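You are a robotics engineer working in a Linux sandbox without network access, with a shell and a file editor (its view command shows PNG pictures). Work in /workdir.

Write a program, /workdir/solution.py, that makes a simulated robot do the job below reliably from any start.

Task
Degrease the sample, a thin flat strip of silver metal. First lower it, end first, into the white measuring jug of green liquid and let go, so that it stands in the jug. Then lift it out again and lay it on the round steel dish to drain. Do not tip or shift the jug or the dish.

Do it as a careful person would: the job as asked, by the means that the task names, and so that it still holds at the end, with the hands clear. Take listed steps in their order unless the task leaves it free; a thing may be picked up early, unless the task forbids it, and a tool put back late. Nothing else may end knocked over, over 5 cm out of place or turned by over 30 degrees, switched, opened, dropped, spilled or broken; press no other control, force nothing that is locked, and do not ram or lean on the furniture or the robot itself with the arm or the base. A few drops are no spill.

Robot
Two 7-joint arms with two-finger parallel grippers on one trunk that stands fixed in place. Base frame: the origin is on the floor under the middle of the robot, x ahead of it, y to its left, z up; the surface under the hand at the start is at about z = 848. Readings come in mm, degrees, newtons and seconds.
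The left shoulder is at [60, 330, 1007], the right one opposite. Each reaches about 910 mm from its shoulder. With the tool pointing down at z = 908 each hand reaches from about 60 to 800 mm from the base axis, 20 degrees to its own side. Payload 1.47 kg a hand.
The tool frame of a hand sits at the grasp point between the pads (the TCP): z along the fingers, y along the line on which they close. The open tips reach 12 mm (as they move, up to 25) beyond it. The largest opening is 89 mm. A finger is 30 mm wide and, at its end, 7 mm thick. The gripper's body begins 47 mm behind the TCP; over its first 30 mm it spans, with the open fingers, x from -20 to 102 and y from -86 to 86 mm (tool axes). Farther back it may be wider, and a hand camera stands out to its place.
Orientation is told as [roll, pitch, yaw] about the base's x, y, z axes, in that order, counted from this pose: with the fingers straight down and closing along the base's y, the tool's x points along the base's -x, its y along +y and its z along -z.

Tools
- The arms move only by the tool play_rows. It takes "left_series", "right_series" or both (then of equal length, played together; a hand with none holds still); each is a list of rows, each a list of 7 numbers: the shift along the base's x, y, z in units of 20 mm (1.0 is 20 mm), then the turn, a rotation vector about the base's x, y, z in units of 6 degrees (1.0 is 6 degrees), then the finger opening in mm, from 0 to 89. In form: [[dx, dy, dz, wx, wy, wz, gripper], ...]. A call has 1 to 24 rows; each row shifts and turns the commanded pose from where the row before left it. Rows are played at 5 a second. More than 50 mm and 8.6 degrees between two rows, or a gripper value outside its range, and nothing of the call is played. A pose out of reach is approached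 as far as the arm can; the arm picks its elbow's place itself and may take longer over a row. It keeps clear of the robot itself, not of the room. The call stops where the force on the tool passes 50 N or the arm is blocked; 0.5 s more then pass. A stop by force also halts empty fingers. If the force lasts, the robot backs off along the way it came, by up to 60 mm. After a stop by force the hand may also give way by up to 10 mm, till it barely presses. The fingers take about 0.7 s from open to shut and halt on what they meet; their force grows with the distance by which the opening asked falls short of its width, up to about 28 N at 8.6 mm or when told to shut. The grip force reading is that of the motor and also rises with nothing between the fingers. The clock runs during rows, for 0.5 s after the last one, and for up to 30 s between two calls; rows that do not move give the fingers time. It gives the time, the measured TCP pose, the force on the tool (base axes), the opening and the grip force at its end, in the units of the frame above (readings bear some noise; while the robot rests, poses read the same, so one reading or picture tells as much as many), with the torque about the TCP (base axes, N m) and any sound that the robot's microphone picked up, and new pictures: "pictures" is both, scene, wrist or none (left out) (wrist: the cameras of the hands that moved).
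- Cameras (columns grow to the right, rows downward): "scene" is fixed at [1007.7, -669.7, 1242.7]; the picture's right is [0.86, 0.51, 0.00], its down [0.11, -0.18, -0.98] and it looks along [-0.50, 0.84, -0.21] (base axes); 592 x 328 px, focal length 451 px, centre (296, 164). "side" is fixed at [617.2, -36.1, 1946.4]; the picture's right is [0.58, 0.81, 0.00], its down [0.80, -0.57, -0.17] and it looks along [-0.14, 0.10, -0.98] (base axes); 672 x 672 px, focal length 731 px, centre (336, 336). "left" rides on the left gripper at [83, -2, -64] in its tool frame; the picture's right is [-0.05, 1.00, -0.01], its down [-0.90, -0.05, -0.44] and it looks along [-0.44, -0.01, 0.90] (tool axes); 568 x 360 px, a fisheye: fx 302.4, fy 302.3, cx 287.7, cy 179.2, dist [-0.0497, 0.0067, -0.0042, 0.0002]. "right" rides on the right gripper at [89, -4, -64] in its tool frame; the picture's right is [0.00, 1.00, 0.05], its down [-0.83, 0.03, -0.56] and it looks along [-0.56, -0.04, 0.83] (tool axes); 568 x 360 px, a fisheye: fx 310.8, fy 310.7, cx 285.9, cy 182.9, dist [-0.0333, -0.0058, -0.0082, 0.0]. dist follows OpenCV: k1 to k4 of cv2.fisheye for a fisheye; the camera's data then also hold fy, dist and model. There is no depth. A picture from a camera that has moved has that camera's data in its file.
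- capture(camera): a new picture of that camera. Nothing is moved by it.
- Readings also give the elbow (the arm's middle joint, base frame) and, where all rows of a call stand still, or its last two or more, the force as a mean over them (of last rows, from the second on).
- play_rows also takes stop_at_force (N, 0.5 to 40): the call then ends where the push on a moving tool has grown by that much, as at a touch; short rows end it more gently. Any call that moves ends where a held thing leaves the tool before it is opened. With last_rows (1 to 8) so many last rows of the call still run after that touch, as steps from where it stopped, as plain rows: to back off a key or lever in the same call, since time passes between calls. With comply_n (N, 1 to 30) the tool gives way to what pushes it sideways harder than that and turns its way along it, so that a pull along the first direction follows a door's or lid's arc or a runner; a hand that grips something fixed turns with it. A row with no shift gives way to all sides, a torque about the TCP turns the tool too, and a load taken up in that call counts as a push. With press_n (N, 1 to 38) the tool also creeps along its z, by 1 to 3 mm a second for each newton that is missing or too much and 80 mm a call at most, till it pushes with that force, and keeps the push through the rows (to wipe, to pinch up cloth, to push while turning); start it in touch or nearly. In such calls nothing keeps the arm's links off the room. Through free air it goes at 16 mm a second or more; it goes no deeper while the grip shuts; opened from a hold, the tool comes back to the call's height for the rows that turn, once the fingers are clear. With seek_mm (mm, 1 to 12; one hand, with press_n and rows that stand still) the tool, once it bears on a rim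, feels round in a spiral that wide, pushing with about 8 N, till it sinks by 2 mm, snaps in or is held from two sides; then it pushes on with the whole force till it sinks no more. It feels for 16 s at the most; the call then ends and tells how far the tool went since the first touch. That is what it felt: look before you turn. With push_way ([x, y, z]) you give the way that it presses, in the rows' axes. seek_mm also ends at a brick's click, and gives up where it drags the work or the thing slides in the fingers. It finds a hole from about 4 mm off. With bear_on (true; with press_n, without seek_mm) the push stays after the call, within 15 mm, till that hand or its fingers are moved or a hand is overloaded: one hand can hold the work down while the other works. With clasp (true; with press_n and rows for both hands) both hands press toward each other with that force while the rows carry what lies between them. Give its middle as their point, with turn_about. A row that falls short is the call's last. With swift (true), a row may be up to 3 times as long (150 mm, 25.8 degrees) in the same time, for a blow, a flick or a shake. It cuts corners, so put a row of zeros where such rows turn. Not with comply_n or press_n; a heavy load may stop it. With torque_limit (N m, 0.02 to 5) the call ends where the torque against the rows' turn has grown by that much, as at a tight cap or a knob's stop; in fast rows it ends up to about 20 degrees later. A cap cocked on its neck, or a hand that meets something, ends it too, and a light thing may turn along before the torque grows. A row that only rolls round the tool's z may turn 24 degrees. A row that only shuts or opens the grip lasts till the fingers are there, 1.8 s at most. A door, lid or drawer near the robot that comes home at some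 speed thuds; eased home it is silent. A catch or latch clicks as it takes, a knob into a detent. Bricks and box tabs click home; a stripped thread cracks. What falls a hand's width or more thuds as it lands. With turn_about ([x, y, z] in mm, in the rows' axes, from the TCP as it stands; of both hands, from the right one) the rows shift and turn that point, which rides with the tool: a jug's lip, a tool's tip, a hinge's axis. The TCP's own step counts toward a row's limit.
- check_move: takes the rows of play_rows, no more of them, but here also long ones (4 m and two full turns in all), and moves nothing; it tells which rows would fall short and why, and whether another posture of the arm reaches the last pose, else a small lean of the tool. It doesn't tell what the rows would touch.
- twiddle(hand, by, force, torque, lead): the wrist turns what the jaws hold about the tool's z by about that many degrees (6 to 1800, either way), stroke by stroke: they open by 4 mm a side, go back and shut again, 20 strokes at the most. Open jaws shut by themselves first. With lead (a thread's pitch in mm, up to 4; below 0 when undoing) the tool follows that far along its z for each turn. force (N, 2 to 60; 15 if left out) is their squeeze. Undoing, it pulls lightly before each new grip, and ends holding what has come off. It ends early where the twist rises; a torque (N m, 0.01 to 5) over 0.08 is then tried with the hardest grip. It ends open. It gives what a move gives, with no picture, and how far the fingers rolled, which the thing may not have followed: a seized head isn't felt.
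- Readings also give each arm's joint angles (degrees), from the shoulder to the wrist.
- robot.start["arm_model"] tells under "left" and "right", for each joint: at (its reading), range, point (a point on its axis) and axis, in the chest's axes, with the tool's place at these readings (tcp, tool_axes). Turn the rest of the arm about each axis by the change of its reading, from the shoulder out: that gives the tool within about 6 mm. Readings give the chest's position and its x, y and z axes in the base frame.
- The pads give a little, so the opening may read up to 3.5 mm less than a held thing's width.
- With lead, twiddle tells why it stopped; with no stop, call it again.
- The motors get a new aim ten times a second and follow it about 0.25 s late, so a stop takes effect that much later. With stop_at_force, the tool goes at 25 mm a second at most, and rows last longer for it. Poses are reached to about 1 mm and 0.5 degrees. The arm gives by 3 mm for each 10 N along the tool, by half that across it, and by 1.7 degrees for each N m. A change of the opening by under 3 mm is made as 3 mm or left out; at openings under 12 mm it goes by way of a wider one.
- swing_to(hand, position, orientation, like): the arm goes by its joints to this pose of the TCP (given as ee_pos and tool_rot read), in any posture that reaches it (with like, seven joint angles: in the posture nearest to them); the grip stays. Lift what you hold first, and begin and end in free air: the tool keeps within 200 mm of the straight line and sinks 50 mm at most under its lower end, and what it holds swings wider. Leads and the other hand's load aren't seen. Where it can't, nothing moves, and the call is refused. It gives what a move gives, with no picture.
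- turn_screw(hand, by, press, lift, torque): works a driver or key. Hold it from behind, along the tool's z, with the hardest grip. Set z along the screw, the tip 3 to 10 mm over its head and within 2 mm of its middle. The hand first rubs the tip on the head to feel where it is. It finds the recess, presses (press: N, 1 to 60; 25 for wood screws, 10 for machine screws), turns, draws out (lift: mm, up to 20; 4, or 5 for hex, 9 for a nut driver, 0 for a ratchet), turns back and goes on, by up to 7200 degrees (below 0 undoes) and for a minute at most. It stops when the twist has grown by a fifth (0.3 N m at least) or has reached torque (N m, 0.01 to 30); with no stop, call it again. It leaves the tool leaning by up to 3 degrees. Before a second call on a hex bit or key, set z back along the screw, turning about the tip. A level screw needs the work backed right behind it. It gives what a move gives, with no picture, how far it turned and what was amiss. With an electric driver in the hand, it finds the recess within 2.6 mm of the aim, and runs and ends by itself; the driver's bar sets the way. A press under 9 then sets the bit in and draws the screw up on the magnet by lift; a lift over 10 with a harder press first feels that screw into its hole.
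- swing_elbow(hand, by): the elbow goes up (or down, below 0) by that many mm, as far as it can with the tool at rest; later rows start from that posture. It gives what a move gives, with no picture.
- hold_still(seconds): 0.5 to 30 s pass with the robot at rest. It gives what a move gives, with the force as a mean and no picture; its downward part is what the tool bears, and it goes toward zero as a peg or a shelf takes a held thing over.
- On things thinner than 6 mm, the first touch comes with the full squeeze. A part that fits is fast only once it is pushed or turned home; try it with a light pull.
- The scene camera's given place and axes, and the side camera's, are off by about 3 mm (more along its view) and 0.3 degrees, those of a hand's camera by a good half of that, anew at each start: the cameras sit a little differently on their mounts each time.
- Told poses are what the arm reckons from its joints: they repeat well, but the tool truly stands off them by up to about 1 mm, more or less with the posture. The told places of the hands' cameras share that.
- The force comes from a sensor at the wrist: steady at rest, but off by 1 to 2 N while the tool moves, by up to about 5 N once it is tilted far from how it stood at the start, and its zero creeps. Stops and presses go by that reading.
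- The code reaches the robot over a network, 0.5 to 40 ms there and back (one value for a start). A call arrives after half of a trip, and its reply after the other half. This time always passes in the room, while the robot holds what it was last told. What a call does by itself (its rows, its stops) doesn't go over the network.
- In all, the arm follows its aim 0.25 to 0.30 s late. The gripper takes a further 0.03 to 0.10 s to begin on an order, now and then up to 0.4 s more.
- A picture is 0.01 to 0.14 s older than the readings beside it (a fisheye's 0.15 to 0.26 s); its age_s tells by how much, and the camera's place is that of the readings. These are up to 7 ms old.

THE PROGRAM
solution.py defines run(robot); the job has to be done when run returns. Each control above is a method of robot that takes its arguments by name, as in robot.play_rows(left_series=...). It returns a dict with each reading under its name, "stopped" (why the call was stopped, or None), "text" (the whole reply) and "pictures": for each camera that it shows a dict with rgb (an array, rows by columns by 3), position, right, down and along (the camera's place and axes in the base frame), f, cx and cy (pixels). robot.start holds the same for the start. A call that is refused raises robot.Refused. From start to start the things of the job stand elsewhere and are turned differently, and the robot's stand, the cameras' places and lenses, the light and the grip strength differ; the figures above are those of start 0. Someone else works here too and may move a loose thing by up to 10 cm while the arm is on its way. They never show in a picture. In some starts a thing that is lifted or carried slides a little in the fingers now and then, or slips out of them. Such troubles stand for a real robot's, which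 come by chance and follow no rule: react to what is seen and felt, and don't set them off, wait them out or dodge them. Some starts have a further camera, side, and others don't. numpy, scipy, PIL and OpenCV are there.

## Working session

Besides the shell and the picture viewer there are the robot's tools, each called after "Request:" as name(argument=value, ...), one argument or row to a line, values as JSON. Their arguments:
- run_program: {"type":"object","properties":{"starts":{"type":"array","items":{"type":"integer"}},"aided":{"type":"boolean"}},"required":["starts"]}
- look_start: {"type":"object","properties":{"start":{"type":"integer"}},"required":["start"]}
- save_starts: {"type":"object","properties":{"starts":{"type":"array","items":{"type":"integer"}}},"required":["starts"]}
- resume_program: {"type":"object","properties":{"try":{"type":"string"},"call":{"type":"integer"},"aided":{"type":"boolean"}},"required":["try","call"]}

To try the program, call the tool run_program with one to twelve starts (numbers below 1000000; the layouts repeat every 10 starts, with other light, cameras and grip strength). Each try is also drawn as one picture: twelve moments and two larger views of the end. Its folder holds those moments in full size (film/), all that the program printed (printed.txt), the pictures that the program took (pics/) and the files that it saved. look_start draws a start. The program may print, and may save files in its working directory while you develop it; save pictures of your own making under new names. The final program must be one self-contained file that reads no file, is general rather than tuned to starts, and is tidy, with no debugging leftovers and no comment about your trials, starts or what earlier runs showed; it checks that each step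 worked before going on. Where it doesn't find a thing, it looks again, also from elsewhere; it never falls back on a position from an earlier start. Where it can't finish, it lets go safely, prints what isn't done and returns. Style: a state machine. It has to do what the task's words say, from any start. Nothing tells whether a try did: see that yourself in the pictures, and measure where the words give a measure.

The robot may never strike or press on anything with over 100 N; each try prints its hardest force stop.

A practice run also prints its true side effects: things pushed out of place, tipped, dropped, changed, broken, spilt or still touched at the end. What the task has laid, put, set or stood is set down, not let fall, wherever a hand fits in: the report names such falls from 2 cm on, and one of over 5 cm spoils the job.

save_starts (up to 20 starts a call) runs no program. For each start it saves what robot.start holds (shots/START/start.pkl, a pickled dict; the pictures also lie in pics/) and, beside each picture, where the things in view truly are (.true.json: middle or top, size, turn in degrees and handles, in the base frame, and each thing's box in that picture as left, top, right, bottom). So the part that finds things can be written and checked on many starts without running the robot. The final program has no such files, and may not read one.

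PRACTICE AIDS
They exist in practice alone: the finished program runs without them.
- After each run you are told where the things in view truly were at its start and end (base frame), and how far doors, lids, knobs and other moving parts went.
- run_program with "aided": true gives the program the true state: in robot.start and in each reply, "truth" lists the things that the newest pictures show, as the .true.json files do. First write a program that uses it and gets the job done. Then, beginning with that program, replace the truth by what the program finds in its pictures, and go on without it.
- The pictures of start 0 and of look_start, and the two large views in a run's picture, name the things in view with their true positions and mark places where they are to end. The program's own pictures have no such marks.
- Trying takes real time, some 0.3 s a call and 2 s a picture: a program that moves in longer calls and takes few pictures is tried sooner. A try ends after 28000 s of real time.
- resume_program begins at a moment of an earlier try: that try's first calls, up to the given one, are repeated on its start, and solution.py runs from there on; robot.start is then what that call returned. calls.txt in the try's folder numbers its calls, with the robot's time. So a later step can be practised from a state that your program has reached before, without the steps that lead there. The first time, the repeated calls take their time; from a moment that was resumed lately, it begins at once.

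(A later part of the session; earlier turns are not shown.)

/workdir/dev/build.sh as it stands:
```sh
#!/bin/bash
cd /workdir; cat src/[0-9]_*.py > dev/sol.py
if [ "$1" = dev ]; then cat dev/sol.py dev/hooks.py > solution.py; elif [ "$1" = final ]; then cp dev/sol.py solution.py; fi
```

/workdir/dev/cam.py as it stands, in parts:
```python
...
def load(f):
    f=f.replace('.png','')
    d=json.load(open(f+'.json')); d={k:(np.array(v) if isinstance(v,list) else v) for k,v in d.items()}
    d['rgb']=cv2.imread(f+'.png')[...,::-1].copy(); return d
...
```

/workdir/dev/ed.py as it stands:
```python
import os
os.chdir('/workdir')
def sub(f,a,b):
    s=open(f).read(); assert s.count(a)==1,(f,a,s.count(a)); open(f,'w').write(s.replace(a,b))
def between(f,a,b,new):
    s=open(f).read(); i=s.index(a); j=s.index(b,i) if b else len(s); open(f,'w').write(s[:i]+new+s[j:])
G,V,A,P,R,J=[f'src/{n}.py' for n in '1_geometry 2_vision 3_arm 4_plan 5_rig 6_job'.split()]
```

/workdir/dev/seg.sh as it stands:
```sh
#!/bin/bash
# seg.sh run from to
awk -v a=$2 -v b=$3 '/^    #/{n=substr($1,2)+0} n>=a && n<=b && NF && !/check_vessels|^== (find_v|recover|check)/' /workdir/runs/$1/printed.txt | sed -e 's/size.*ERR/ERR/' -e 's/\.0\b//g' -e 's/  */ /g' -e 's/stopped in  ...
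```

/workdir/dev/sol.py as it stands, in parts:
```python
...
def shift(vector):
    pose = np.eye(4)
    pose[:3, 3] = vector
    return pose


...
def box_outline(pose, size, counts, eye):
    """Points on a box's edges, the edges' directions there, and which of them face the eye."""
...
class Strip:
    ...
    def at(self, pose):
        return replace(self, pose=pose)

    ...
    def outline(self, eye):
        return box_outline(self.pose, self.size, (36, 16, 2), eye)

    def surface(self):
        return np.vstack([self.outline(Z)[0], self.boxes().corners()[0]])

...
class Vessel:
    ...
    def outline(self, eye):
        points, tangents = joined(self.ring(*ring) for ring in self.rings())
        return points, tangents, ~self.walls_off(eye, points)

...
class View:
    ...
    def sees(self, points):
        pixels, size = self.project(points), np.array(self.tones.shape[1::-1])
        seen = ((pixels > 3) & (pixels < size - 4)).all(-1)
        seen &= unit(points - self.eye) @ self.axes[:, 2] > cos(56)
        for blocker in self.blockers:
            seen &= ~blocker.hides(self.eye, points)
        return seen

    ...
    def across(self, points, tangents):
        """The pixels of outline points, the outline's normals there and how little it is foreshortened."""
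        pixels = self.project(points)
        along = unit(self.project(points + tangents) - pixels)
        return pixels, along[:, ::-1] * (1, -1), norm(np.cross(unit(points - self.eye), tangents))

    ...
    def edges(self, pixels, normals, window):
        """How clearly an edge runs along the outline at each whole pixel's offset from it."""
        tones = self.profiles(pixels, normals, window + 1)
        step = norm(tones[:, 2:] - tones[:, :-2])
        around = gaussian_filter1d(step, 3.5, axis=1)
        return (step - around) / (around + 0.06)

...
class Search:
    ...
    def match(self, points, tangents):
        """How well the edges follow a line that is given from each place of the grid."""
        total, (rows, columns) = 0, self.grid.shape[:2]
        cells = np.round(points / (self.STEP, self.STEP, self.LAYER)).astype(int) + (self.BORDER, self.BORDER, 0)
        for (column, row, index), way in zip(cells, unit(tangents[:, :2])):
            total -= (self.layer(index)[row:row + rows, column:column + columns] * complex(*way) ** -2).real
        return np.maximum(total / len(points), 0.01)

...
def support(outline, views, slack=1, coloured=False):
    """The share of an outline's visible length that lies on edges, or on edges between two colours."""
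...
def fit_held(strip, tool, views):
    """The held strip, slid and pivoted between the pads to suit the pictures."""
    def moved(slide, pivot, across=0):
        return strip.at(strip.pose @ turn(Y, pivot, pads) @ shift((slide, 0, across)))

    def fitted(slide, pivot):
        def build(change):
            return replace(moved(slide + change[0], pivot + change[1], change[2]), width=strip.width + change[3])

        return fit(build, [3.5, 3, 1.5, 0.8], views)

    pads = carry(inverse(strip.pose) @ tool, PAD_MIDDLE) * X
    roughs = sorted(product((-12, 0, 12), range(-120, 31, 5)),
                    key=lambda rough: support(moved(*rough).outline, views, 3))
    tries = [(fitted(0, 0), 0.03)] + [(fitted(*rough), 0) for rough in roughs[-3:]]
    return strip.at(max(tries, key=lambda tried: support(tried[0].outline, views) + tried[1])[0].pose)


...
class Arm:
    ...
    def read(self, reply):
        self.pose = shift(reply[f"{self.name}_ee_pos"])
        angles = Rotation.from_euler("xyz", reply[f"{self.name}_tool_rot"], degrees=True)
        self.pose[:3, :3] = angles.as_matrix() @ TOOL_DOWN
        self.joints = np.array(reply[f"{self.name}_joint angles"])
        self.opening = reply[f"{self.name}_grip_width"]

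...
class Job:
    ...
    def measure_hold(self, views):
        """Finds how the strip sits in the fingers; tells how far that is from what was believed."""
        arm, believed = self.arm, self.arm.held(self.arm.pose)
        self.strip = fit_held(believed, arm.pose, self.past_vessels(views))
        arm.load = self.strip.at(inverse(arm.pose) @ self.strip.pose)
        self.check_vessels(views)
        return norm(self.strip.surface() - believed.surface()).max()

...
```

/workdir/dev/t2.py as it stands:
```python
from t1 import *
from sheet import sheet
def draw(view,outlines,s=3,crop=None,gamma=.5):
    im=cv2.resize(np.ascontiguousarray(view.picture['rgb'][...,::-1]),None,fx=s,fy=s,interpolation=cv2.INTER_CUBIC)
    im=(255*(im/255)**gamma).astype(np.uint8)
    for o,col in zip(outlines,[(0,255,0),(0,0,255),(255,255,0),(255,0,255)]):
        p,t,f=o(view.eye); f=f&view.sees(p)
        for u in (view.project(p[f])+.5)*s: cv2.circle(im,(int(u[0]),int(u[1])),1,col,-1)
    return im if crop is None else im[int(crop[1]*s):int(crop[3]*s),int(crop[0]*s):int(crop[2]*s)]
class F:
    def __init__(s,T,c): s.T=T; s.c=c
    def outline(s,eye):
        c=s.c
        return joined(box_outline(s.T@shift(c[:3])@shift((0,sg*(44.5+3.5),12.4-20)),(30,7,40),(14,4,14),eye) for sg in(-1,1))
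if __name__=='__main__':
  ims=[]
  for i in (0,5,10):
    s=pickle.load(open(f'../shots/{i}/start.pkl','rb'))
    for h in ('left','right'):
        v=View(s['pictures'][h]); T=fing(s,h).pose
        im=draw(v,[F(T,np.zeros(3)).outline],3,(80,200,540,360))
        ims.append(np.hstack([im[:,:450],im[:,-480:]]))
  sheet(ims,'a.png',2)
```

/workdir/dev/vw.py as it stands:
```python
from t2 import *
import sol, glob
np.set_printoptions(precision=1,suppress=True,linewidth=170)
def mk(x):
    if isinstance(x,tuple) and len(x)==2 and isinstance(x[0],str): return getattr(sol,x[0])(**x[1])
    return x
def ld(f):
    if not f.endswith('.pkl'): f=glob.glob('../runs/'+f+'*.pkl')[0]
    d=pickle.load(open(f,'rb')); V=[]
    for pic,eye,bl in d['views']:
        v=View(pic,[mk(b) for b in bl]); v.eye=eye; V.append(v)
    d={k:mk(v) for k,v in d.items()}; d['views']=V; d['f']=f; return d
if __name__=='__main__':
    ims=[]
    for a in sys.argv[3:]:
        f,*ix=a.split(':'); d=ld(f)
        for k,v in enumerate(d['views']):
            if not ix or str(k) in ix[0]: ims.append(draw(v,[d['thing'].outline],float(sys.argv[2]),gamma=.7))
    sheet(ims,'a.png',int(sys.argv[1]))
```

```bash
cd /workdir && bash dev/seg.sh 023_start261 96 150 | grep -v "SEE drift" | cut -c1-150; echo ----; bash dev/seg.sh 023_start266 86 143 | grep -v "SEE drift" | cut -c1-140 | head -32; echo ---; bash dev/seg.sh 023_start263 38 64 | cut -c1-140
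```

```text
 #96 183s play_ l [609.6 -170.3 988.6] F[-0.5 -0.3 0.3] g53.5/0 bar [615, -173, 924] y136 t77 
 #97 184s play_ l [609.8 -170.2 989. ] F[-0.2 -0.3 0.4] g40/27.7 bar [615, -173, 924] y133 t77 rel [53.4 2. 37.5] 
 #98 186s play_ l [609.9 -170.4 1002.1] F[-1. -1. 1.] g40/28.1 bar [615, -174, 924] y134 t78 rel [64.6 1.5 44.2] 
 #99 189s play_ l [610.1 -170.2 1119.2] F[-0.6 -0.4 -2.7] g40/27.8 bar [615, -174, 1042] y134 t78 rel [63.7 1.2 44. ] 
 SEE measure_hold v20 sup 0.70 [0.58, 0.78, 0.67, 0.76] strip [615.7 -176.6 1049.8] az -45.2 tilt 79.2 ERR [0.7 -2.6 8.8] (yaw 134 tilt 78)
== choose_goal #104 t=190 cpu=81
 PLAN pivoting left cost 2.6 slant 19 roll 0 g [66.1 0. 21.1] az -165 rise 13.7 tool [677.7 78. 921. ] span 40 sag 0
== lay #104 t=190 cpu=82
 #105 194s swing l [610. -170.6 1129.2] F[-0.5 -0.4 -2.2] g40/27.9 dq 1 bar [615, -174, 1052] y133 t78 rel [63.8 1.5 43.8] 
 #106 196s swing l [627.5 -111.4 1120.3] F[0.1 -0.2 -2.4] g40/27.8 dq 1 bar [662, -92, 1048] y53 t67 rel [59.2 -0.3 57.3] 
 #107 197s swing l [646. -25.3 1101.2] F[0. -0.4 -2.5] g40/27.9 dq 2 bar [688, -29, 1021] y6 t69 rel [27.8 -0.8 86.2] 
 #108 199s swing l [631.1 97.4 1097.3] F[-0.2 -0.6 -2.7] g40/28.2 dq 2 bar [660, 106, 1012] y17 t65 rel [21.4 -0.8 87.9] 
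 #109 200s swing l [678.1 77.9 1044.3] F[0.1 -0.2 -2.8] g40/27.5 dq 2 bar [705, 87, 958] y17 t66 rel [19.5 -1.7 88.7] 
 SEE measure_hold v23 sup 0.85 [0.72, 0.92, 0.89, 0] strip [704.1 85.1 959.5] az -164.8 tilt 66.3 ERR [-0.9 -1.9 0.5] (yaw 17 tilt 66)
LAY: the strip has slid in the fingers
 #115 205s play_ l [677. 78.4 1075. ] F[-0.2 -0.3 -2.2] g40/28 bar [703, 87, 988] y17 t67 rel [18.4 -1.5 89.3] 
 SEE measure_hold v29 sup 0.90 [0.83, 0.98, 0.84, 0] strip [701.7 85.3 988. ] az -164.6 tilt 67 ERR [-1.3 -1.7 0. ] (yaw 17 tilt 67)
== choose_goal #125 t=207 cpu=88
 PLAN pivoting left cost 2.6 slant 73 roll 0 g [89.6 0. 10.1] az 165 rise 13.2 tool [652.7 122.1 914.5] span 40 sag 0
== lay #125 t=207 cpu=88
 #126 212s swing l [663.9 103. 1071.4] F[0. -0.5 -2.5] g40/27.5 dq 2 bar [703, 92, 989] y-15 t61 rel [6. -1.1 91.7] 
 #127 214s swing l [656. 121.9 1059.9] F[-0.2 -0.4 -2.3] g40/27.6 dq 1 bar [670, 110, 970] y-83 t88 rel [-48.1 -2. 78.1] 
 #128 215s swing l [652.9 122.7 1044. ] F[-0.5 -0.2 -2.3] g40/27.4 dq 3 bar [690, 115, 961] y-11 t74 rel [-51.9 -2.4 75. ] 
 SEE measure_hold v32 sup 0.78 [0.76, 1, 0.42, 0.79] strip [686.2 113.8 957.8] az 165.5 tilt 73.8 ERR [-4.8 -1.2 -4.2] (yaw -10 tilt 74)
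 #134 226s play_ l [739.3 98.6 1073. ] F[-0.5 -0.1 -2.3] g40/27.9 bar [777, 91, 990] y-11 t74 rel [-52. -2.7 75.2] 
 #135 226s play_ l [746.3 96.2 1075.5] F[-0.6 -0.5 -2.2] g40/28.4 bar [783, 88, 993] y-11 t74 rel [-52. -1.8 74.2] 
 SEE measure_hold v36 sup 0.74 [0.58, 0.99, 0.4, 0.84] strip [779. 87.1 991.5] az 164.4 tilt 73.7 ERR [-4. -0.9 -1.5] (yaw -11 tilt 74)
 #141 232s play_ l [748.1 94.6 1072.6] F[-0.4 -0.3 -2.3] g40/27.5 bar [785, 87, 990] y-11 t75 rel [-52.1 -2.5 74.3] 
 #142 234s play_ l [747.8 94.5 1034.5] F[-0.5 -0.5 -2.1] g40/27.7 bar [785, 87, 952] y-10 t75 rel [-52.1 -2.2 74.3] 
 #143 238s play_ l [748.1 94.2 1017.2] F[-0.3 -0.4 -1.2] g39.6/27.8 bar [784, 87, 934] y-10 t76 rel [-53.4 -2.3 73.5] STOP
 #144 240s play_ l [721.8 101.8 1007.8] F[-0.9 -0.7 1.2] g40/28.1 bar [770, 91, 930] y-13 t64 rel [-41.8 -2. 82.1] 
 #145 243s play_ l [698.8 107.9 991.4] F[-0.8 0.2 0. ] g40/27.6 bar [759, 93, 922] y-14 t52 rel [-28.2 -1.1 88.7] 
 #146 246s play_ l [678.9 112.7 971.3] F[-1.2 -0.3 0.1] g40/27.8 bar [749, 96, 913] y-14 t40 rel [-13.5 -2. 91.7] 
 !! moved dish [748, 98, 872] -> [748, 94, 872]
 #147 248s play_ l [669.8 115.6 956.9] F[-0.6 -0.4 0. ] g0/23 bar [733, 88, 884] y0 t13 rel [-28. 10.6 95.8] STOP
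LAY: the strip has slipped out of the fingers
 #148 249s play_ l [669.8 115.4 956.9] F[-0.3 -0.3 0.4] g54/0.1 bar [733, 88, 884] y0 t13 
== find_strip #153 t=250 cpu=95
----
 #90 172s swing r [706.2 -186.9 1103.8] F[0.1 0.1 -1.3] g40/23.2 dq 0 bar [724, -153, 1047] y-104 t57 rel [48.4 0.5 48.5] 
 #91 174s swing r [756.6 -122.5 1070.2] F[0.2 -0.7 -1.5] g40/22.9 dq 1 bar [797, -76, 1039] y-125 t31 rel [48.7 0.8 48.9] 
 #92 175s swing r [809.3 -31.3 1040.4] F[0.3 -0.8 -1.2] g40/23.1 dq 1 bar [869, 3, 1029] y-150 t2 rel [48.1 0.4 50.5] 
 SEE measure_hold v20 sup 0.83 [0.94, 0.77, 0.78, 0.88] strip [867.5 2.4 1025.2] az -149.9 tilt 0.4 ERR [-1.5 -0.6 0.2] (yaw -150 tilt 3)
 #98 182s play_ r [809. -31.5 997.7] F[0.2 -0.2 -0.6] g40/23.2 bar [826, -22, 933] y-149 t89 rel [-26.9 0.3 62. ] STOP
LAY: the hand has met something on its way
 SEE measure_hold v26 sup 0.73 [0.54, 0.82, 0.8, 0.45] strip [822.5 -23.5 936.1] az -148.1 tilt 87.8 ERR [-3.5 -1.5 3.1] (yaw -148 tilt 89)
 #109 189s play_ r [809. -31.2 1054.7] F[0. -0.4 -1.9] g40/23.4 bar [826, -22, 990] y-148 t89 rel [-26.9 0.6 61.9] 
 SEE measure_hold v29 sup 0.80 [0.66, 0.95, 0.74, 0.46] strip [822.5 -23.3 994.1] az -148.1 tilt 87.8 ERR [-3.5 -1.3 3.1] (yaw -148 tilt 89)
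== choose_goal #114 t=190 cpu=81
 PLAN pivoting right cost 13.3 slant 88 roll 0 g [66.8 -0. -1. ] az 180 rise 23.2 tool [770.6 -7.6 917.8] span 40 sag 40
== lay #114 t=190 cpu=81
 #115 194s swing r [809. -31.4 1060.7] F[0.4 -1.2 -1.7] g40/22.8 dq 2 bar [826, -22, 996] y-148 t89 rel [-26.9 0.4 62. ] 
 #116 196s swing r [823.4 -18. 1057.7] F[0.1 -0.3 -1. ] g40/22.9 dq 2 bar [849, -16, 995] y174 t84 rel [-26.6 0.7 62.3] 
 #117 197s swing r [826.8 -8. 1048.1] F[0.7 -0.2 -0.1] g40/23 dq 2 bar [871, -8, 997] y-180 t65 rel [-27.1 0.1 61.9] 
 #118 198s swing r [827. -7.8 1040.8] F[0.5 -0.3 -0.7] g40/22.9 dq 2 bar [872, -8, 990] y180 t65 rel [-26.9 0.2 62.3] 
 SEE measure_hold v32 sup 0.73 [0.62, 0.93, 1, 0.29] strip [865.4 -7.9 993.8] az 179.8 tilt 63.8 ERR [-6.6 0.1 3.8] (yaw 180 tilt 65)
 #124 203s play_ r [829.2 -6.2 1030.7] F[0.2 -0.5 -0.6] g40/22.6 bar [874, -7, 980] y180 t65 rel [-26.9 0.8 62.1] 
 #125 206s play_ r [830.6 -6.8 994. ] F[0.3 -0.4 -0.3] g40/22.8 bar [875, -7, 943] y180 t65 rel [-27.4 0.2 61.8] 
 #126 209s play_ r [830.3 -6.1 977.9] F[0.5 -0.1 1.1] g40/22.7 bar [875, -6, 928] y-179 t64 rel [-26.2 0.1 61.6] STOP
 #127 211s play_ r [816.9 -6.6 971.9] F[-0.1 -0.6 2.8] g40/23.2 bar [867, -7, 924] y-180 t58 rel [-22.4 0.4 65.6] 
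 #128 212s play_ r [804.8 -5.7 961.1] F[-0.2 0.4 2.5] g40/22.6 bar [862, -6, 918] y-180 t50 rel [-15. 0.6 70. ] 
 #129 214s play_ r [794.1 -6.3 950.9] F[0.7 -0.3 1.3] g40/23 bar [855, -7, 912] y180 t42 rel [-9.3 0.3 71.7] 
 #130 216s play_ r [783.8 -6.3 939.3] F[0.5 -0.2 1.3] g40/22.9 bar [849, -6, 906] y-180 t35 rel [-2.1 -0.5 73.2] 
 #131 217s play_ r [776.7 -6.3 926.7] F[0.2 -0.4 1.2] g40/23.1 bar [845, -6, 899] y180 t28 rel [3.9 -0.3 73.6] 
 #132 218s play_ r [776.7 -6.3 926.8] F[0.3 -0.2 2.1] g53.7/0.1 bar [840, -9, 881] y-178 t13 
 #133 221s play_ r [776.3 -6.7 984.6] F[0.2 -0.5 2. ] g53.7/0.1 bar [840, -9, 881] y-178 t13 
== find_strip #133 t=221 cpu=84
 #134 222s swing r [775.6 -6.4 1028.7] F[-0.2 -0.5 2.1] g53.7/0 dq 1 bar [840, -9, 881] y-178 t13 
 #135 224s swing r [732.3 -4.4 1028.4] F[0.1 -0.1 1.2] g53.7/0.1 dq 0 bar [840, -9, 881] y-178 t13 
 #136 226s swing r [732.7 -4.6 1018.7] F[0.1 -0.5 1.3] g53.7/0 dq 0 bar [840, -9, 881] y-178 t13 
 #139 229s swing r [758.3 -63.9 1018.4] F[0.3 -0.9 0.3] g53.7/0.1 dq 0 bar [840, -9, 881] y-178 t13 
---
 #38 56s play_ r [399.9 -118.8 878.6] F[0.3 0.1 -0.2] g40/27.8 bar [442, -157, 857] y-42 t0 rel [-56.8 0.3 21.6] 
 #39 58s play_ r [399.6 -118.4 890.6] F[0. 0. -2.5] g40/27.8 bar [442, -157, 869] y-42 t0 rel [-57.4 0.3 21.5] 
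 #40 59s play_ r [400.6 -119.1 937.3] F[0.2 0.2 -2.6] g40/27.7 bar [443, -158, 915] y-42 t0 rel [-57.5 -0.1 22.4] 
 SEE measure_hold v06 sup 0.81 [0.87, 0.72, 0.68, 1] strip [443.6 -158.6 917.7] az 137.4 tilt 2.6 ERR [0.6 -0.6 2.7] (yaw -42 tilt 0)
== choose_goal #45 t=60 cpu=22
 PLAN dip right cost 8.5 slant -2 roll 180 g [57.5 0. 21.8] az 15 rise 77 tool [799.6 -218.2 987.6] span 40 sag 0
== dip #45 t=60 cpu=23
 #46 66s swing r [405.6 -115.9 1020.2] F[-0.3 -0.2 1.4] g0/23.1 dq 7 bar [436, -150, 857] y-48 t0 rel [-43.5 -9.4 163.5] stopped (right hand
DIP: the strip has slipped out of the fingers
 #47 67s play_ r [404.2 -116. 1013.9] F[0.1 -0.2 0. ] g54/0 bar [436, -150, 857] y-48 t0 
== find_strip #52 t=68 cpu=23
 #53 70s swing r [391.5 -133.1 1024.6] F[0.2 0. -0.2] g54/0 dq 1 bar [436, -150, 857] y-48 t0 
 #54 72s swing r [378.7 -149.3 1034.9] F[0.1 -0.1 0.2] g54/0.1 dq 0 bar [436, -150, 857] y-48 t0 
 #57 74s swing r [405.6 -210.1 1035.9] F[0.2 -0.1 -0.1] g54/0.1 dq 0 bar [436, -150, 857] y-48 t0 
 SEE strip_near v11 sup 1.00 [1, 0.99] strip [437.6 -150.6 856.7] az 132 tilt 0 ERR [1.6 -0.6 -0.3] (yaw -48 tilt 0)
== choose_grasp #59 t=75 cpu=25
 PLAN take right cost 5.8 slant -0 roll 180 g [59.9 0. 21.8] az 132 rise 0 tool [397.5 -106.1 878.5] span 40 sag 0
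== take #59 t=75 cpu=34
 #60 86s play_ r [405.5 -210.1 1035.8] F[0.2 -0.3 0. ] g54/0 bar [436, -150, 857] y-48 t0 
 #61 88s swing r [401.4 -157.9 985.8] F[0. -0.4 -0.1] g54/0 dq 0 bar [436, -150, 857] y-48 t0 
 #62 90s swing r [397.7 -105.9 936.5] F[0. -0.1 0. ] g54/0.1 dq 1 bar [436, -150, 857] y-48 t0 
 #63 92s play_ r [397. -106.2 909.9] F[0. 0.1 0.1] g54/0.1 bar [360, -181, 857] y-49 t0 
 SEE offset_of v12 sup 0.00 [0.19] strip [437. -150.4 856.7] az 132.4 tilt 0 ERR [77. 30.6 -0.3] (yaw -49 tilt 0)
TAKE: the strip is no longer where it was
```

```bash
cd /workdir/dev && cat > t13.py <<'E'
import glob,re,numpy as np
out=[]
for f in sorted(glob.glob('../runs/0*/printed.txt')):
    run=f.split('/')[-2]
    if run[:3]<'012': continue
    L=open(f).read().split('\n')
    for i,l in enumerate(L):
        m=re.match(r'  PLAN (pivoting|lay) \w+ cost (\S+) slant (\S+) roll (\d+) g \[ *(\S+) .* rise (\S+) .*sag (\S+)',l)
        if m and L[i+1].startswith('== lay') and float(m[3])<50:
            rel=[];F=[]
            for k in L[i+1:]:
                r=re.search(r'g[\d.]+/([\d.]+) .*rel \[([^\]]*)\]',k)
                if r: v=np.array(r[2].split(),float); rel.append(np.degrees(np.arctan2(v[2]-18,v[0]*(1 if m[4]=='0' else -1)))); F.append(float(r[1]))
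                if 'STOP' in k or k.startswith('LAY'): break
            if rel: out.append((round(np.median(F)),int(float(m[3])),run[9:],round(rel[-1]-rel[0]),int(float(m[7]))))
            break
for F in sorted({o[0] for o in out}): print(F,' '.join(f"s{o[1]}:{o[3]}"+(f"(sag{o[4]})" if o[4] else '')+(f"[{o[2]}]" if o[3]>15 else '') for o in sorted(out) if o[0]==F))
E
python t13.py; cat > t14.py <<'E'
from vw import *
d=ld('023_start261/v20'); s=d['thing']; V=d['views']
for sl in range(-16,5,2):
    t=s.at(s.pose@shift(sl*X)); print(sl, round(support(t.outline,V),3), [round(float(support(t.outline,[v])),2) for v in V], t.centre-d['truth']['bar']['c'])
E
OMP_NUM_THREADS=1 python t14.py; OMP_NUM_THREADS=1 python vw.py 2 1.1 023_start261/v20:01
```

```text
20 s32:93[246]
21 s26:19[200]
22 s20:93[205] s21:100[205] s35:1 s35:93[174]
23 s2:5 s14:1 s19:4 s25:0 s32:89[266] s37:6
25 s26:5
26 s14:0
27 s16:4 s16:0 s16:1 s25:0 s28:1 s29:2 s36:0 s37:-1
28 s-7:-5(sag10) s-2:0 s-1:0 s0:0 s0:0 s1:0 s1:-1 s2:10 s4:2 s13:0 s14:0 s14:5 s15:-1 s15:4 s15:0 s15:12 s15:1 s16:0 s16:0 s16:0 s17:-1 s19:53[261] s20:0 s22:0 s23:0 s23:0 s24:3 s24:62[275] s25:0 s25:0 s26:1 s26:0 s30:0 s30:4 s31:1 s33:1 s36:74[214] s36:0 s37:-2 s39:1 s42:0
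-16 0.638 [0.55, 0.67, 0.7, 0.56] [-1.4 -0.5 -6.9]
-14 0.649 [0.58, 0.69, 0.71, 0.55] [-1.2 -0.7 -4.9]
-12 0.661 [0.51, 0.73, 0.72, 0.59] [-0.9 -1.  -3. ]
-10 0.702 [0.69, 0.74, 0.73, 0.58] [-0.6 -1.2 -1. ]
-8 0.706 [0.69, 0.75, 0.72, 0.61] [-0.4 -1.5  1. ]
-6 0.694 [0.57, 0.76, 0.72, 0.67] [-0.1 -1.8  2.9]
-4 0.697 [0.54, 0.76, 0.7, 0.77] [ 0.1 -2.   4.9]
-2 0.698 [0.53, 0.76, 0.7, 0.78] [ 0.4 -2.3  6.9]
0 0.702 [0.58, 0.78, 0.67, 0.76] [ 0.7 -2.6  8.8]
2 0.677 [0.51, 0.78, 0.64, 0.75] [ 0.9 -2.8 10.8]
4 0.695 [0.59, 0.79, 0.65, 0.71] [ 1.2 -3.1 12.8]
```

View /workdir/dev/a.png

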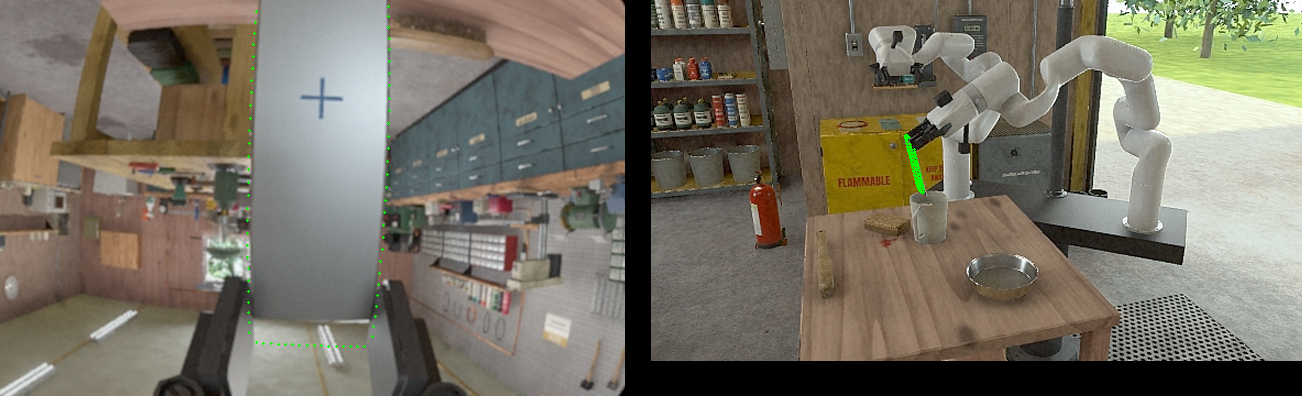

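```bash
cd /workdir/dev && cat > t15.py <<'E'
from vw import *
from multiprocessing import Pool
S=np.arange(-18,18.1,0.5)
def one(f):
    d=ld(f); s=d['thing']; V=d['views']
    if 'bar' not in d['truth']: return None
    e=(s.centre-d['truth']['bar']['c'])@s.pose[:3,:3]
    sc=[]
    for v in V[:1]:
        for sl in S:
            t=s.at(s.pose@shift(sl*X)); o=lambda eye: box_outline(t.pose,t.size,(0,30,0),eye)
            p,tg,fa=o(v.eye); seen=fa&v.sees(p)
            if not seen.any(): sc.append((0,0,0)); continue
            px,n,w=v.across(p[seen],tg[seen]); ed=v.edges(px,n,9)[:,8:-8].max(1)
            sc.append((support(o,[v]),support(o,[v],1,True),np.clip(ed,0,2)@w/max(w.sum(),30)))
    return f[8:24],e,np.array(sc),s.tilt
if __name__=='__main__':
    R=[r for r in Pool(2).map(one,sorted(glob.glob('../runs/0[12]*/v*measure_hold.pkl'))) if r]
    pickle.dump(R,open('t15.pkl','wb')); print(len(R))
E
OMP_NUM_THREADS=1 python t15.py; cat > t16.py <<'E'
import pickle,numpy as np
R=[r for r in pickle.load(open('t15.pkl','rb')) if r[0][:3]>='012']; S=np.arange(-18,18.1,0.5)
def rep(n,E): E=abs(np.array(E)); print(n,len(E),np.percentile(E,[50,75,90,97,100]).round(1),(E>5).sum())
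rep('now',[r[1][0] for r in R])
for k in range(3):
  for w in (0.005,0.01,0.02,0.03):
    E=[r[1][0]+S[np.argmax(r[2][:,k]-w*abs(S))] for r in R]; rep((k,w),E)
E=[r[1][0]+S[np.argmax(r[2][:,0]-.01*abs(S))] for r in R]
print([(r[0].replace('_start',' '),round(r[1][0]),round(e)) for r,e in zip(R,E) if max(abs(e),abs(r[1][0]))>5 and '017_start205' not in r[0]])
E
python t16.py
```

```text
615
now 465 [ 1.3  2.6  4.9  6.9 19.1] 46
(0, 0.005) 465 [ 1.2  2.3  5.8 15.2 19.6] 54
(0, 0.01) 465 [ 1.2  2.2  5.1 14.5 19.6] 48
(0, 0.02) 465 [ 1.2  2.2  4.   7.4 19.1] 36
(0, 0.03) 465 [ 1.2  2.2  3.9  6.4 19.1] 33
(1, 0.005) 465 [ 1.2  2.3  5.8 15.8 19.6] 52
(1, 0.01) 465 [ 1.2  2.3  4.6 13.1 19.6] 43
(1, 0.02) 465 [ 1.2  2.3  4.   7.9 19.6] 37
(1, 0.03) 465 [ 1.2  2.3  4.1  6.9 19.1] 34
(2, 0.005) 465 [ 1.2  2.4  5.1 14.5 20.2] 50
(2, 0.01) 465 [ 1.2  2.4  4.5  8.5 20.2] 43
(2, 0.02) 465 [ 1.2  2.4  4.2  6.9 19.2] 40
(2, 0.03) 465 [ 1.2  2.4  4.4  6.9 19.2] 40
[('012 160/v19', -10, -19), ('012 160/v22', -9, -9), ('012 163/v09', 5, 1), ('012 163/v15', 5, 1), ('012 163/v18', 5, 1), ('013 174/v10', -3, -14), ('013 174/v11', -3, -15), ('013 174/v11', -4, -15), ('013 174/v50', -5, -5), ('013 174/v59', -2, -10), ('013 174/v65', -2, -9), ('013 174/v68', -3, -11), ('013 174/v74', -3, -9), ('013 174/v83', -3, -13), ('013 174/v92', -3, -11), ('013 174/v95', -3, -13), ('016 141/v24', 2, -6), ('016 184/v24', 7, -1), ('016 184/v30', 6, 4), ('016 184/v33', 4, 5), ('017 200/v41', -2, -6), ('017 202/v24', -7, -7), ('017 206/v09', 8, 4), ('017 206/v15', 5, 5), ('017 206/v29', 8, 1), ('017 206/v35', 8, 8), ('018 205/v25', -6, -6), ('018 205/v31', -6, -5), ('018 205/v34', -7, -8), ('018 205/v38', -7, -9), ('022 246/v20', -10, -10), ('022 247/v09', -7, -2), ('022 247/v13', -6, -1), ('022 247/v21', -6,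 1), ('022 247/v24', -6, 0), ('022 247/v32', -5, 0), ('022 249/v17', 8, -2), ('022 249/v24', -6, -6), ('022 249/v28', -7, -7), ('022 249/v32', -7, -7), ('023 261/v20', 9, 1), ('023 263/v40', -5, -5), ('023 266/v26', 3, 6), ('023 266/v29', 3, 6), ('023 266/v32', 6, 6), ('023 267/v28', -5, -5)]
```

```bash
cd /workdir/dev && cat > t17.py <<'E'
import pickle,numpy as np
R=[r for r in pickle.load(open('t15.pkl','rb')) if r[0][:3]>='012']; S=np.arange(-18,18.1,0.5)
def rep(n,E): E=abs(np.array(E)); print(n,np.percentile(E,[50,75,90,97,100]).round(1),(E>5).sum())
for k in (0,1):
  for w in (0.01,0.02,0.03):
   for T in (0.8,0.92):
    E=[]
    for r in R:
        i=np.argmax(r[2][:,k]-w*abs(S)); E.append(r[1][0]+S[i]*(r[2][i,k]>T))
    rep((k,w,T),E)
o=[]
for r in R:
    i=np.argmax(r[2][:,0]-.03*abs(S))
    if abs(S[i])>3.5: o.append(f"{r[0].replace('_start',' ')} {r[1][0]:.0f}>{r[1][0]+S[i]:.0f} {r[2][36,0]:.2f}>{r[2][i,0]:.2f}")
print(' | '.join(o))
E
python t17.py
```

```text
(0, 0.01, 0.8) [ 1.2  2.3  4.2  9.  19.6] 37
(0, 0.01, 0.92) [ 1.2  2.5  4.5  7.5 19.6] 39
(0, 0.02, 0.8) [ 1.2  2.4  4.1  7.5 19.1] 36
(0, 0.02, 0.92) [ 1.2  2.5  4.5  7.5 19.1] 39
(0, 0.03, 0.8) [ 1.2  2.4  4.1  6.6 19.1] 35
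(0, 0.03, 0.92) [ 1.2  2.5  4.5  6.6 19.1] 38
(1, 0.01, 0.8) [ 1.2  2.5  4.3  7.9 19.6] 40
(1, 0.01, 0.92) [ 1.2  2.5  4.5  7.5 19.6] 39
(1, 0.02, 0.8) [ 1.2  2.4  4.3  7.5 19.6] 40
(1, 0.02, 0.92) [ 1.2  2.5  4.5  7.5 19.6] 39
(1, 0.03, 0.8) [ 1.3  2.4  4.3  7.4 19.1] 38
(1, 0.03, 0.92) [ 1.2  2.5  4.5  7.4 19.1] 39
012 163/v09 5>1 0.57>0.81 | 012 163/v15 5>1 0.58>0.86 | 012 163/v18 5>1 0.53>0.85 | 013 173/v06 3>-1 0.56>0.96 | 016 141/v06 2>-3 0.68>0.85 | 016 190/v10 2>-3 0.52>0.92 | 016 190/v13 2>-3 0.49>0.82 | 016 197/v13 4>0 0.59>0.99 | 016 197/v21 3>-2 0.59>1.00 | 017 201/v19 3>-2 0.56>0.96 | 017 201/v23 3>-3 0.56>0.98 | 017 205/v06 2>-3 0.55>1.00 | 017 205/v09 3>-2 0.51>0.82 | 017 205/v65 -8>-19 0.59>0.99 | 017 205/v70 -6>-17 0.57>0.99 | 017 206/v09 8>4 0.65>0.98 | 017 206/v29 8>1 0.38>0.65 | 018 211/v11 2>-2 0.54>0.70 | 018 224/v20 -3>1 0.17>0.99 | 018 224/v24 -3>1 0.27>0.89 | 018 226/v09 -5>-0 0.50>0.99 | 018 234/v13 -5>1 0.61>0.83 | 018 234/v17 -4>1 0.59>0.82 | 022 247/v09 -7>-2 0.52>1.00 | 022 247/v13 -6>-1 0.56>1.00 | 022 247/v21 -6>1 0.54>1.00 | 022 247/v24 -6>-0 0.54>1.00 | 022 247/v32 -5>0 0.56>1.00 | 022 249/v17 8>-2 0.59>0.99 | 023 261/v20 9>1 0.24>0.69 | 023 275/v33 1>-3 0.66>0.98
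```

```bash
cd /workdir/dev && python - <<'E'
from ed import *
sub(G,'''    def surface(self):
        return np.vstack([self.outline(Z)[0]''','''    def ends(self, eye):
        return box_outline(self.pose, self.size, (0, 30, 0), eye)

    def surface(self):
        return np.vstack([self.outline(Z)[0]''')
sub(V,'''    """The held strip, slid and pivoted between the pads to suit the pictures."""''','''    """The held strip, slid and pivoted between the pads to suit the views; the first is the hand's own."""''')
sub(V,'''    return strip.at(max(tries, key=lambda tried: support(tried[0].outline, views) + tried[1])[0].pose)
''','''    pose = max(tries, key=lambda tried: support(tried[0].outline, views) + tried[1])[0].pose
    slid = {slide: strip.at(pose @ shift(slide * X)) for slide in np.arange(-15, 15.5, 0.5)}
    return slid[max(slid, key=lambda slide: support(slid[slide].ends, views[:1]) - 0.03 * abs(slide))]
''')
E
cd .. && bash dev/build.sh dev && python -c "import solution"
```

```text
(no output)
```

Request:
run_program(
  starts=[280,281,282,283,284,285,286,287,288,289,261,294],
  aided=true,
)

```text
start 280: the program ran to its end; ended at 406 s after 221 calls; force stops 0; side effects: none; picture: runs/024_start280/film.png
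truly, at the start (base frame, mm): marked flat bar middle [425.0, -7.0, 851.0], turned -1.0 degrees; measuring jug middle [638.0, -18.0, 903.0], turned 27.0 degrees; steel parts dish middle [794.0, 87.0, 869.0], turned 111.0 degrees
truly, at the end (base frame, mm): marked flat bar middle [783.0, 93.0, 880.0], turned 149.0 degrees; measuring jug middle [638.0, -18.0, 903.0], turned 27.0 degrees; steel parts dish middle [794.0, 87.0, 869.0], turned 111.0 degrees; sanding block middle [570.0, -299.0, 863.0], turned -78.0 degrees

start 281: the program ran to its end; ended at 237 s after 135 calls; force stops 0; side effects: none; picture: runs/024_start281/film.png
truly, at the start (base frame, mm): marked flat bar middle [389.0, -45.0, 854.0], turned 72.0 degrees; measuring jug middle [614.0, -153.0, 906.0], turned 3.0 degrees; steel parts dish middle [748.0, 98.0, 872.0], turned -62.0 degrees
truly, at the end (base frame, mm): marked flat bar middle [761.0, 101.0, 884.0], turned 15.0 degrees; measuring jug middle [614.0, -153.0, 906.0], turned 3.0 degrees; steel parts dish middle [745.0, 97.0, 872.0], turned -62.0 degrees; sanding block middle [596.0, -283.0, 866.0], turned -94.0 degrees

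start 282: the program ran to its end; ended at 171 s after 111 calls; force stops 0; side effects: none; picture: runs/024_start282/film.png
truly, at the start (base frame, mm): marked flat bar middle [357.0, -94.0, 855.0], turned 26.0 degrees; measuring jug middle [721.0, 56.0, 908.0], turned -26.0 degrees; steel parts dish middle [575.0, 172.0, 873.0], turned -21.0 degrees
truly, at the end (base frame, mm): marked flat bar middle [588.0, 164.0, 885.0], turned -30.0 degrees; measuring jug middle [722.0, 56.0, 908.0], turned -25.0 degrees; steel parts dish middle [575.0, 172.0, 873.0], turned -21.0 degrees; sanding block middle [562.0, -245.0, 867.0], turned 0.0 degrees

start 283: the program ran to its end; ended at 241 s after 138 calls; force stops 0; side effects: none; picture: runs/024_start283/film.png
truly, at the start (base frame, mm): marked flat bar middle [443.0, -157.0, 857.0], turned -42.0 degrees; measuring jug middle [799.0, -232.0, 909.0], turned -35.0 degrees; steel parts dish middle [626.0, -108.0, 875.0], turned -77.0 degrees
truly, at the end (base frame, mm): marked flat bar middle [627.0, -97.0, 886.0], turned -91.0 degrees; measuring jug middle [807.0, -246.0, 909.0], turned -37.0 degrees; steel parts dish middle [626.0, -108.0, 875.0], turned -77.0 degrees

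start 284: the program ran to its end; ended at 196 s after 116 calls; force stops 0; side effects: none; picture: runs/024_start284/film.png
truly, at the start (base frame, mm): marked flat bar middle [536.0, -274.0, 853.0], turned 52.0 degrees; measuring jug middle [842.0, -142.0, 905.0], turned 35.0 degrees; steel parts dish middle [833.0, 115.0, 871.0], turned -155.0 degrees
truly, at the end (base frame, mm): marked flat bar middle [855.0, 127.0, 884.0], turned -149.0 degrees; measuring jug middle [843.0, -142.0, 905.0], turned 35.0 degrees; steel parts dish middle [833.0, 115.0, 871.0], turned -155.0 degrees

start 285: the program ran to its end; ended at 328 s after 202 calls; force stops 0; side effects: none; picture: runs/024_start285/film.png
truly, at the start (base frame, mm): marked flat bar middle [601.0, -205.0, 851.0], turned -53.0 degrees; measuring jug middle [729.0, 66.0, 903.0], turned 48.0 degrees; steel parts dish middle [852.0, -44.0, 869.0], turned 177.0 degrees
truly, at the end (base frame, mm): marked flat bar middle [869.0, -38.0, 882.0], turned -165.0 degrees; measuring jug middle [729.0, 67.0, 903.0], turned 48.0 degrees; steel parts dish middle [850.0, -44.0, 869.0], turned 177.0 degrees

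start 286: the program ran to its end; ended at 231 s after 132 calls; force stops 0; side effects: none; picture: runs/024_start286/film.png
truly, at the start (base frame, mm): marked flat bar middle [422.0, -134.0, 852.0], turned -147.0 degrees; measuring jug middle [645.0, -226.0, 904.0], turned -51.0 degrees; steel parts dish middle [853.0, -7.0, 870.0], turned -33.0 degrees
truly, at the end (base frame, mm): marked flat bar middle [867.0, 2.0, 882.0], turned -150.0 degrees; measuring jug middle [645.0, -226.0, 904.0], turned -51.0 degrees; steel parts dish middle [851.0, -7.0, 870.0], turned -33.0 degrees

start 287: the program ran to its end; ended at 261 s after 174 calls; force stops 0; side effects: none; picture: runs/024_start287/film.png
truly, at the start (base frame, mm): marked flat bar middle [482.0, -85.0, 849.0], turned 175.0 degrees; measuring jug middle [650.0, -162.0, 901.0], turned -125.0 degrees; steel parts dish middle [740.0, 180.0, 867.0], turned -174.0 degrees; sanding block middle [553.0, -254.0, 861.0], turned -92.0 degrees
truly, at the end (base frame, mm): marked flat bar middle [729.0, 175.0, 878.0], turned -150.0 degrees; measuring jug middle [652.0, -164.0, 901.0], turned -123.0 degrees; steel parts dish middle [740.0, 180.0, 867.0], turned -174.0 degrees; sanding block middle [553.0, -254.0, 861.0], turned -92.0 degrees

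start 288: the program ran to its end; ended at 210 s after 144 calls; force stops 0; side effects: none; picture: runs/024_start288/film.png
truly, at the start (base frame, mm): marked flat bar middle [732.0, 144.0, 861.0], turned -151.0 degrees; measuring jug middle [788.0, -86.0, 914.0], turned 143.0 degrees; steel parts dish middle [606.0, 11.0, 879.0], turned -49.0 degrees
truly, at the end (base frame, mm): marked flat bar middle [622.0, 11.0, 891.0], turned 0.0 degrees; measuring jug middle [788.0, -86.0, 914.0], turned 143.0 degrees; steel parts dish middle [606.0, 11.0, 879.0], turned -49.0 degrees; lift table pump handle middle [279.0, -407.0, 795.0], turned to 0.0 degrees (shut 0.0, open 40.0)
truly, parts that move: lift table pump handle turns from 0 (shut) to 40 (open) degrees: 0 at the start, 0 to 0 on the way, 0 at the end

start 289: the program ran to its end; ended at 238 s after 144 calls; force stops 0; side effects: none; picture: runs/024_start289/film.png
truly, at the start (base frame, mm): marked flat bar middle [509.0, -116.0, 849.0], turned -145.0 degrees; measuring jug middle [614.0, 33.0, 901.0], turned -24.0 degrees; steel parts dish middle [736.0, 262.0, 867.0], turned 0.0 degrees; sanding block middle [609.0, -182.0, 861.0], turned -95.0 degrees
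truly, at the end (base frame, mm): marked flat bar middle [730.0, 273.0, 878.0], turned -61.0 degrees; measuring jug middle [609.0, 30.0, 901.0], turned -31.0 degrees; steel parts dish middle [736.0, 262.0, 867.0], turned 0.0 degrees

start 261: the program ran to its end; ended at 286 s after 188 calls; force stops 0; side effects: none; picture: runs/024_start261/film.png
truly, at the start (base frame, mm): marked flat bar middle [389.0, -45.0, 854.0], turned 72.0 degrees; measuring jug middle [614.0, -153.0, 906.0], turned 3.0 degrees; steel parts dish middle [748.0, 98.0, 872.0], turned -62.0 degrees; sanding block middle [596.0, -283.0, 866.0], turned -94.0 degrees
truly, at the end (base frame, mm): marked flat bar middle [735.0, 91.0, 884.0], turned 30.0 degrees; measuring jug middle [614.0, -154.0, 906.0], turned 3.0 degrees; steel parts dish middle [748.0, 98.0, 872.0], turned -62.0 degrees; sanding block middle [596.0, -283.0, 866.0], turned -94.0 degrees

start 294: the program ran to its end; ended at 193 s after 114 calls; force stops 0; side effects: none; picture: runs/024_start294/film.png
truly, at the start (base frame, mm): marked flat bar middle [536.0, -274.0, 853.0], turned 52.0 degrees; measuring jug middle [842.0, -142.0, 905.0], turned 35.0 degrees; steel parts dish middle [833.0, 115.0, 871.0], turned -155.0 degrees
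truly, at the end (base frame, mm): marked flat bar middle [850.0, 124.0, 883.0], turned -150.0 degrees; measuring jug middle [843.0, -142.0, 905.0], turned 35.0 degrees; steel parts dish middle [833.0, 115.0, 871.0], turned -155.0 degrees
```

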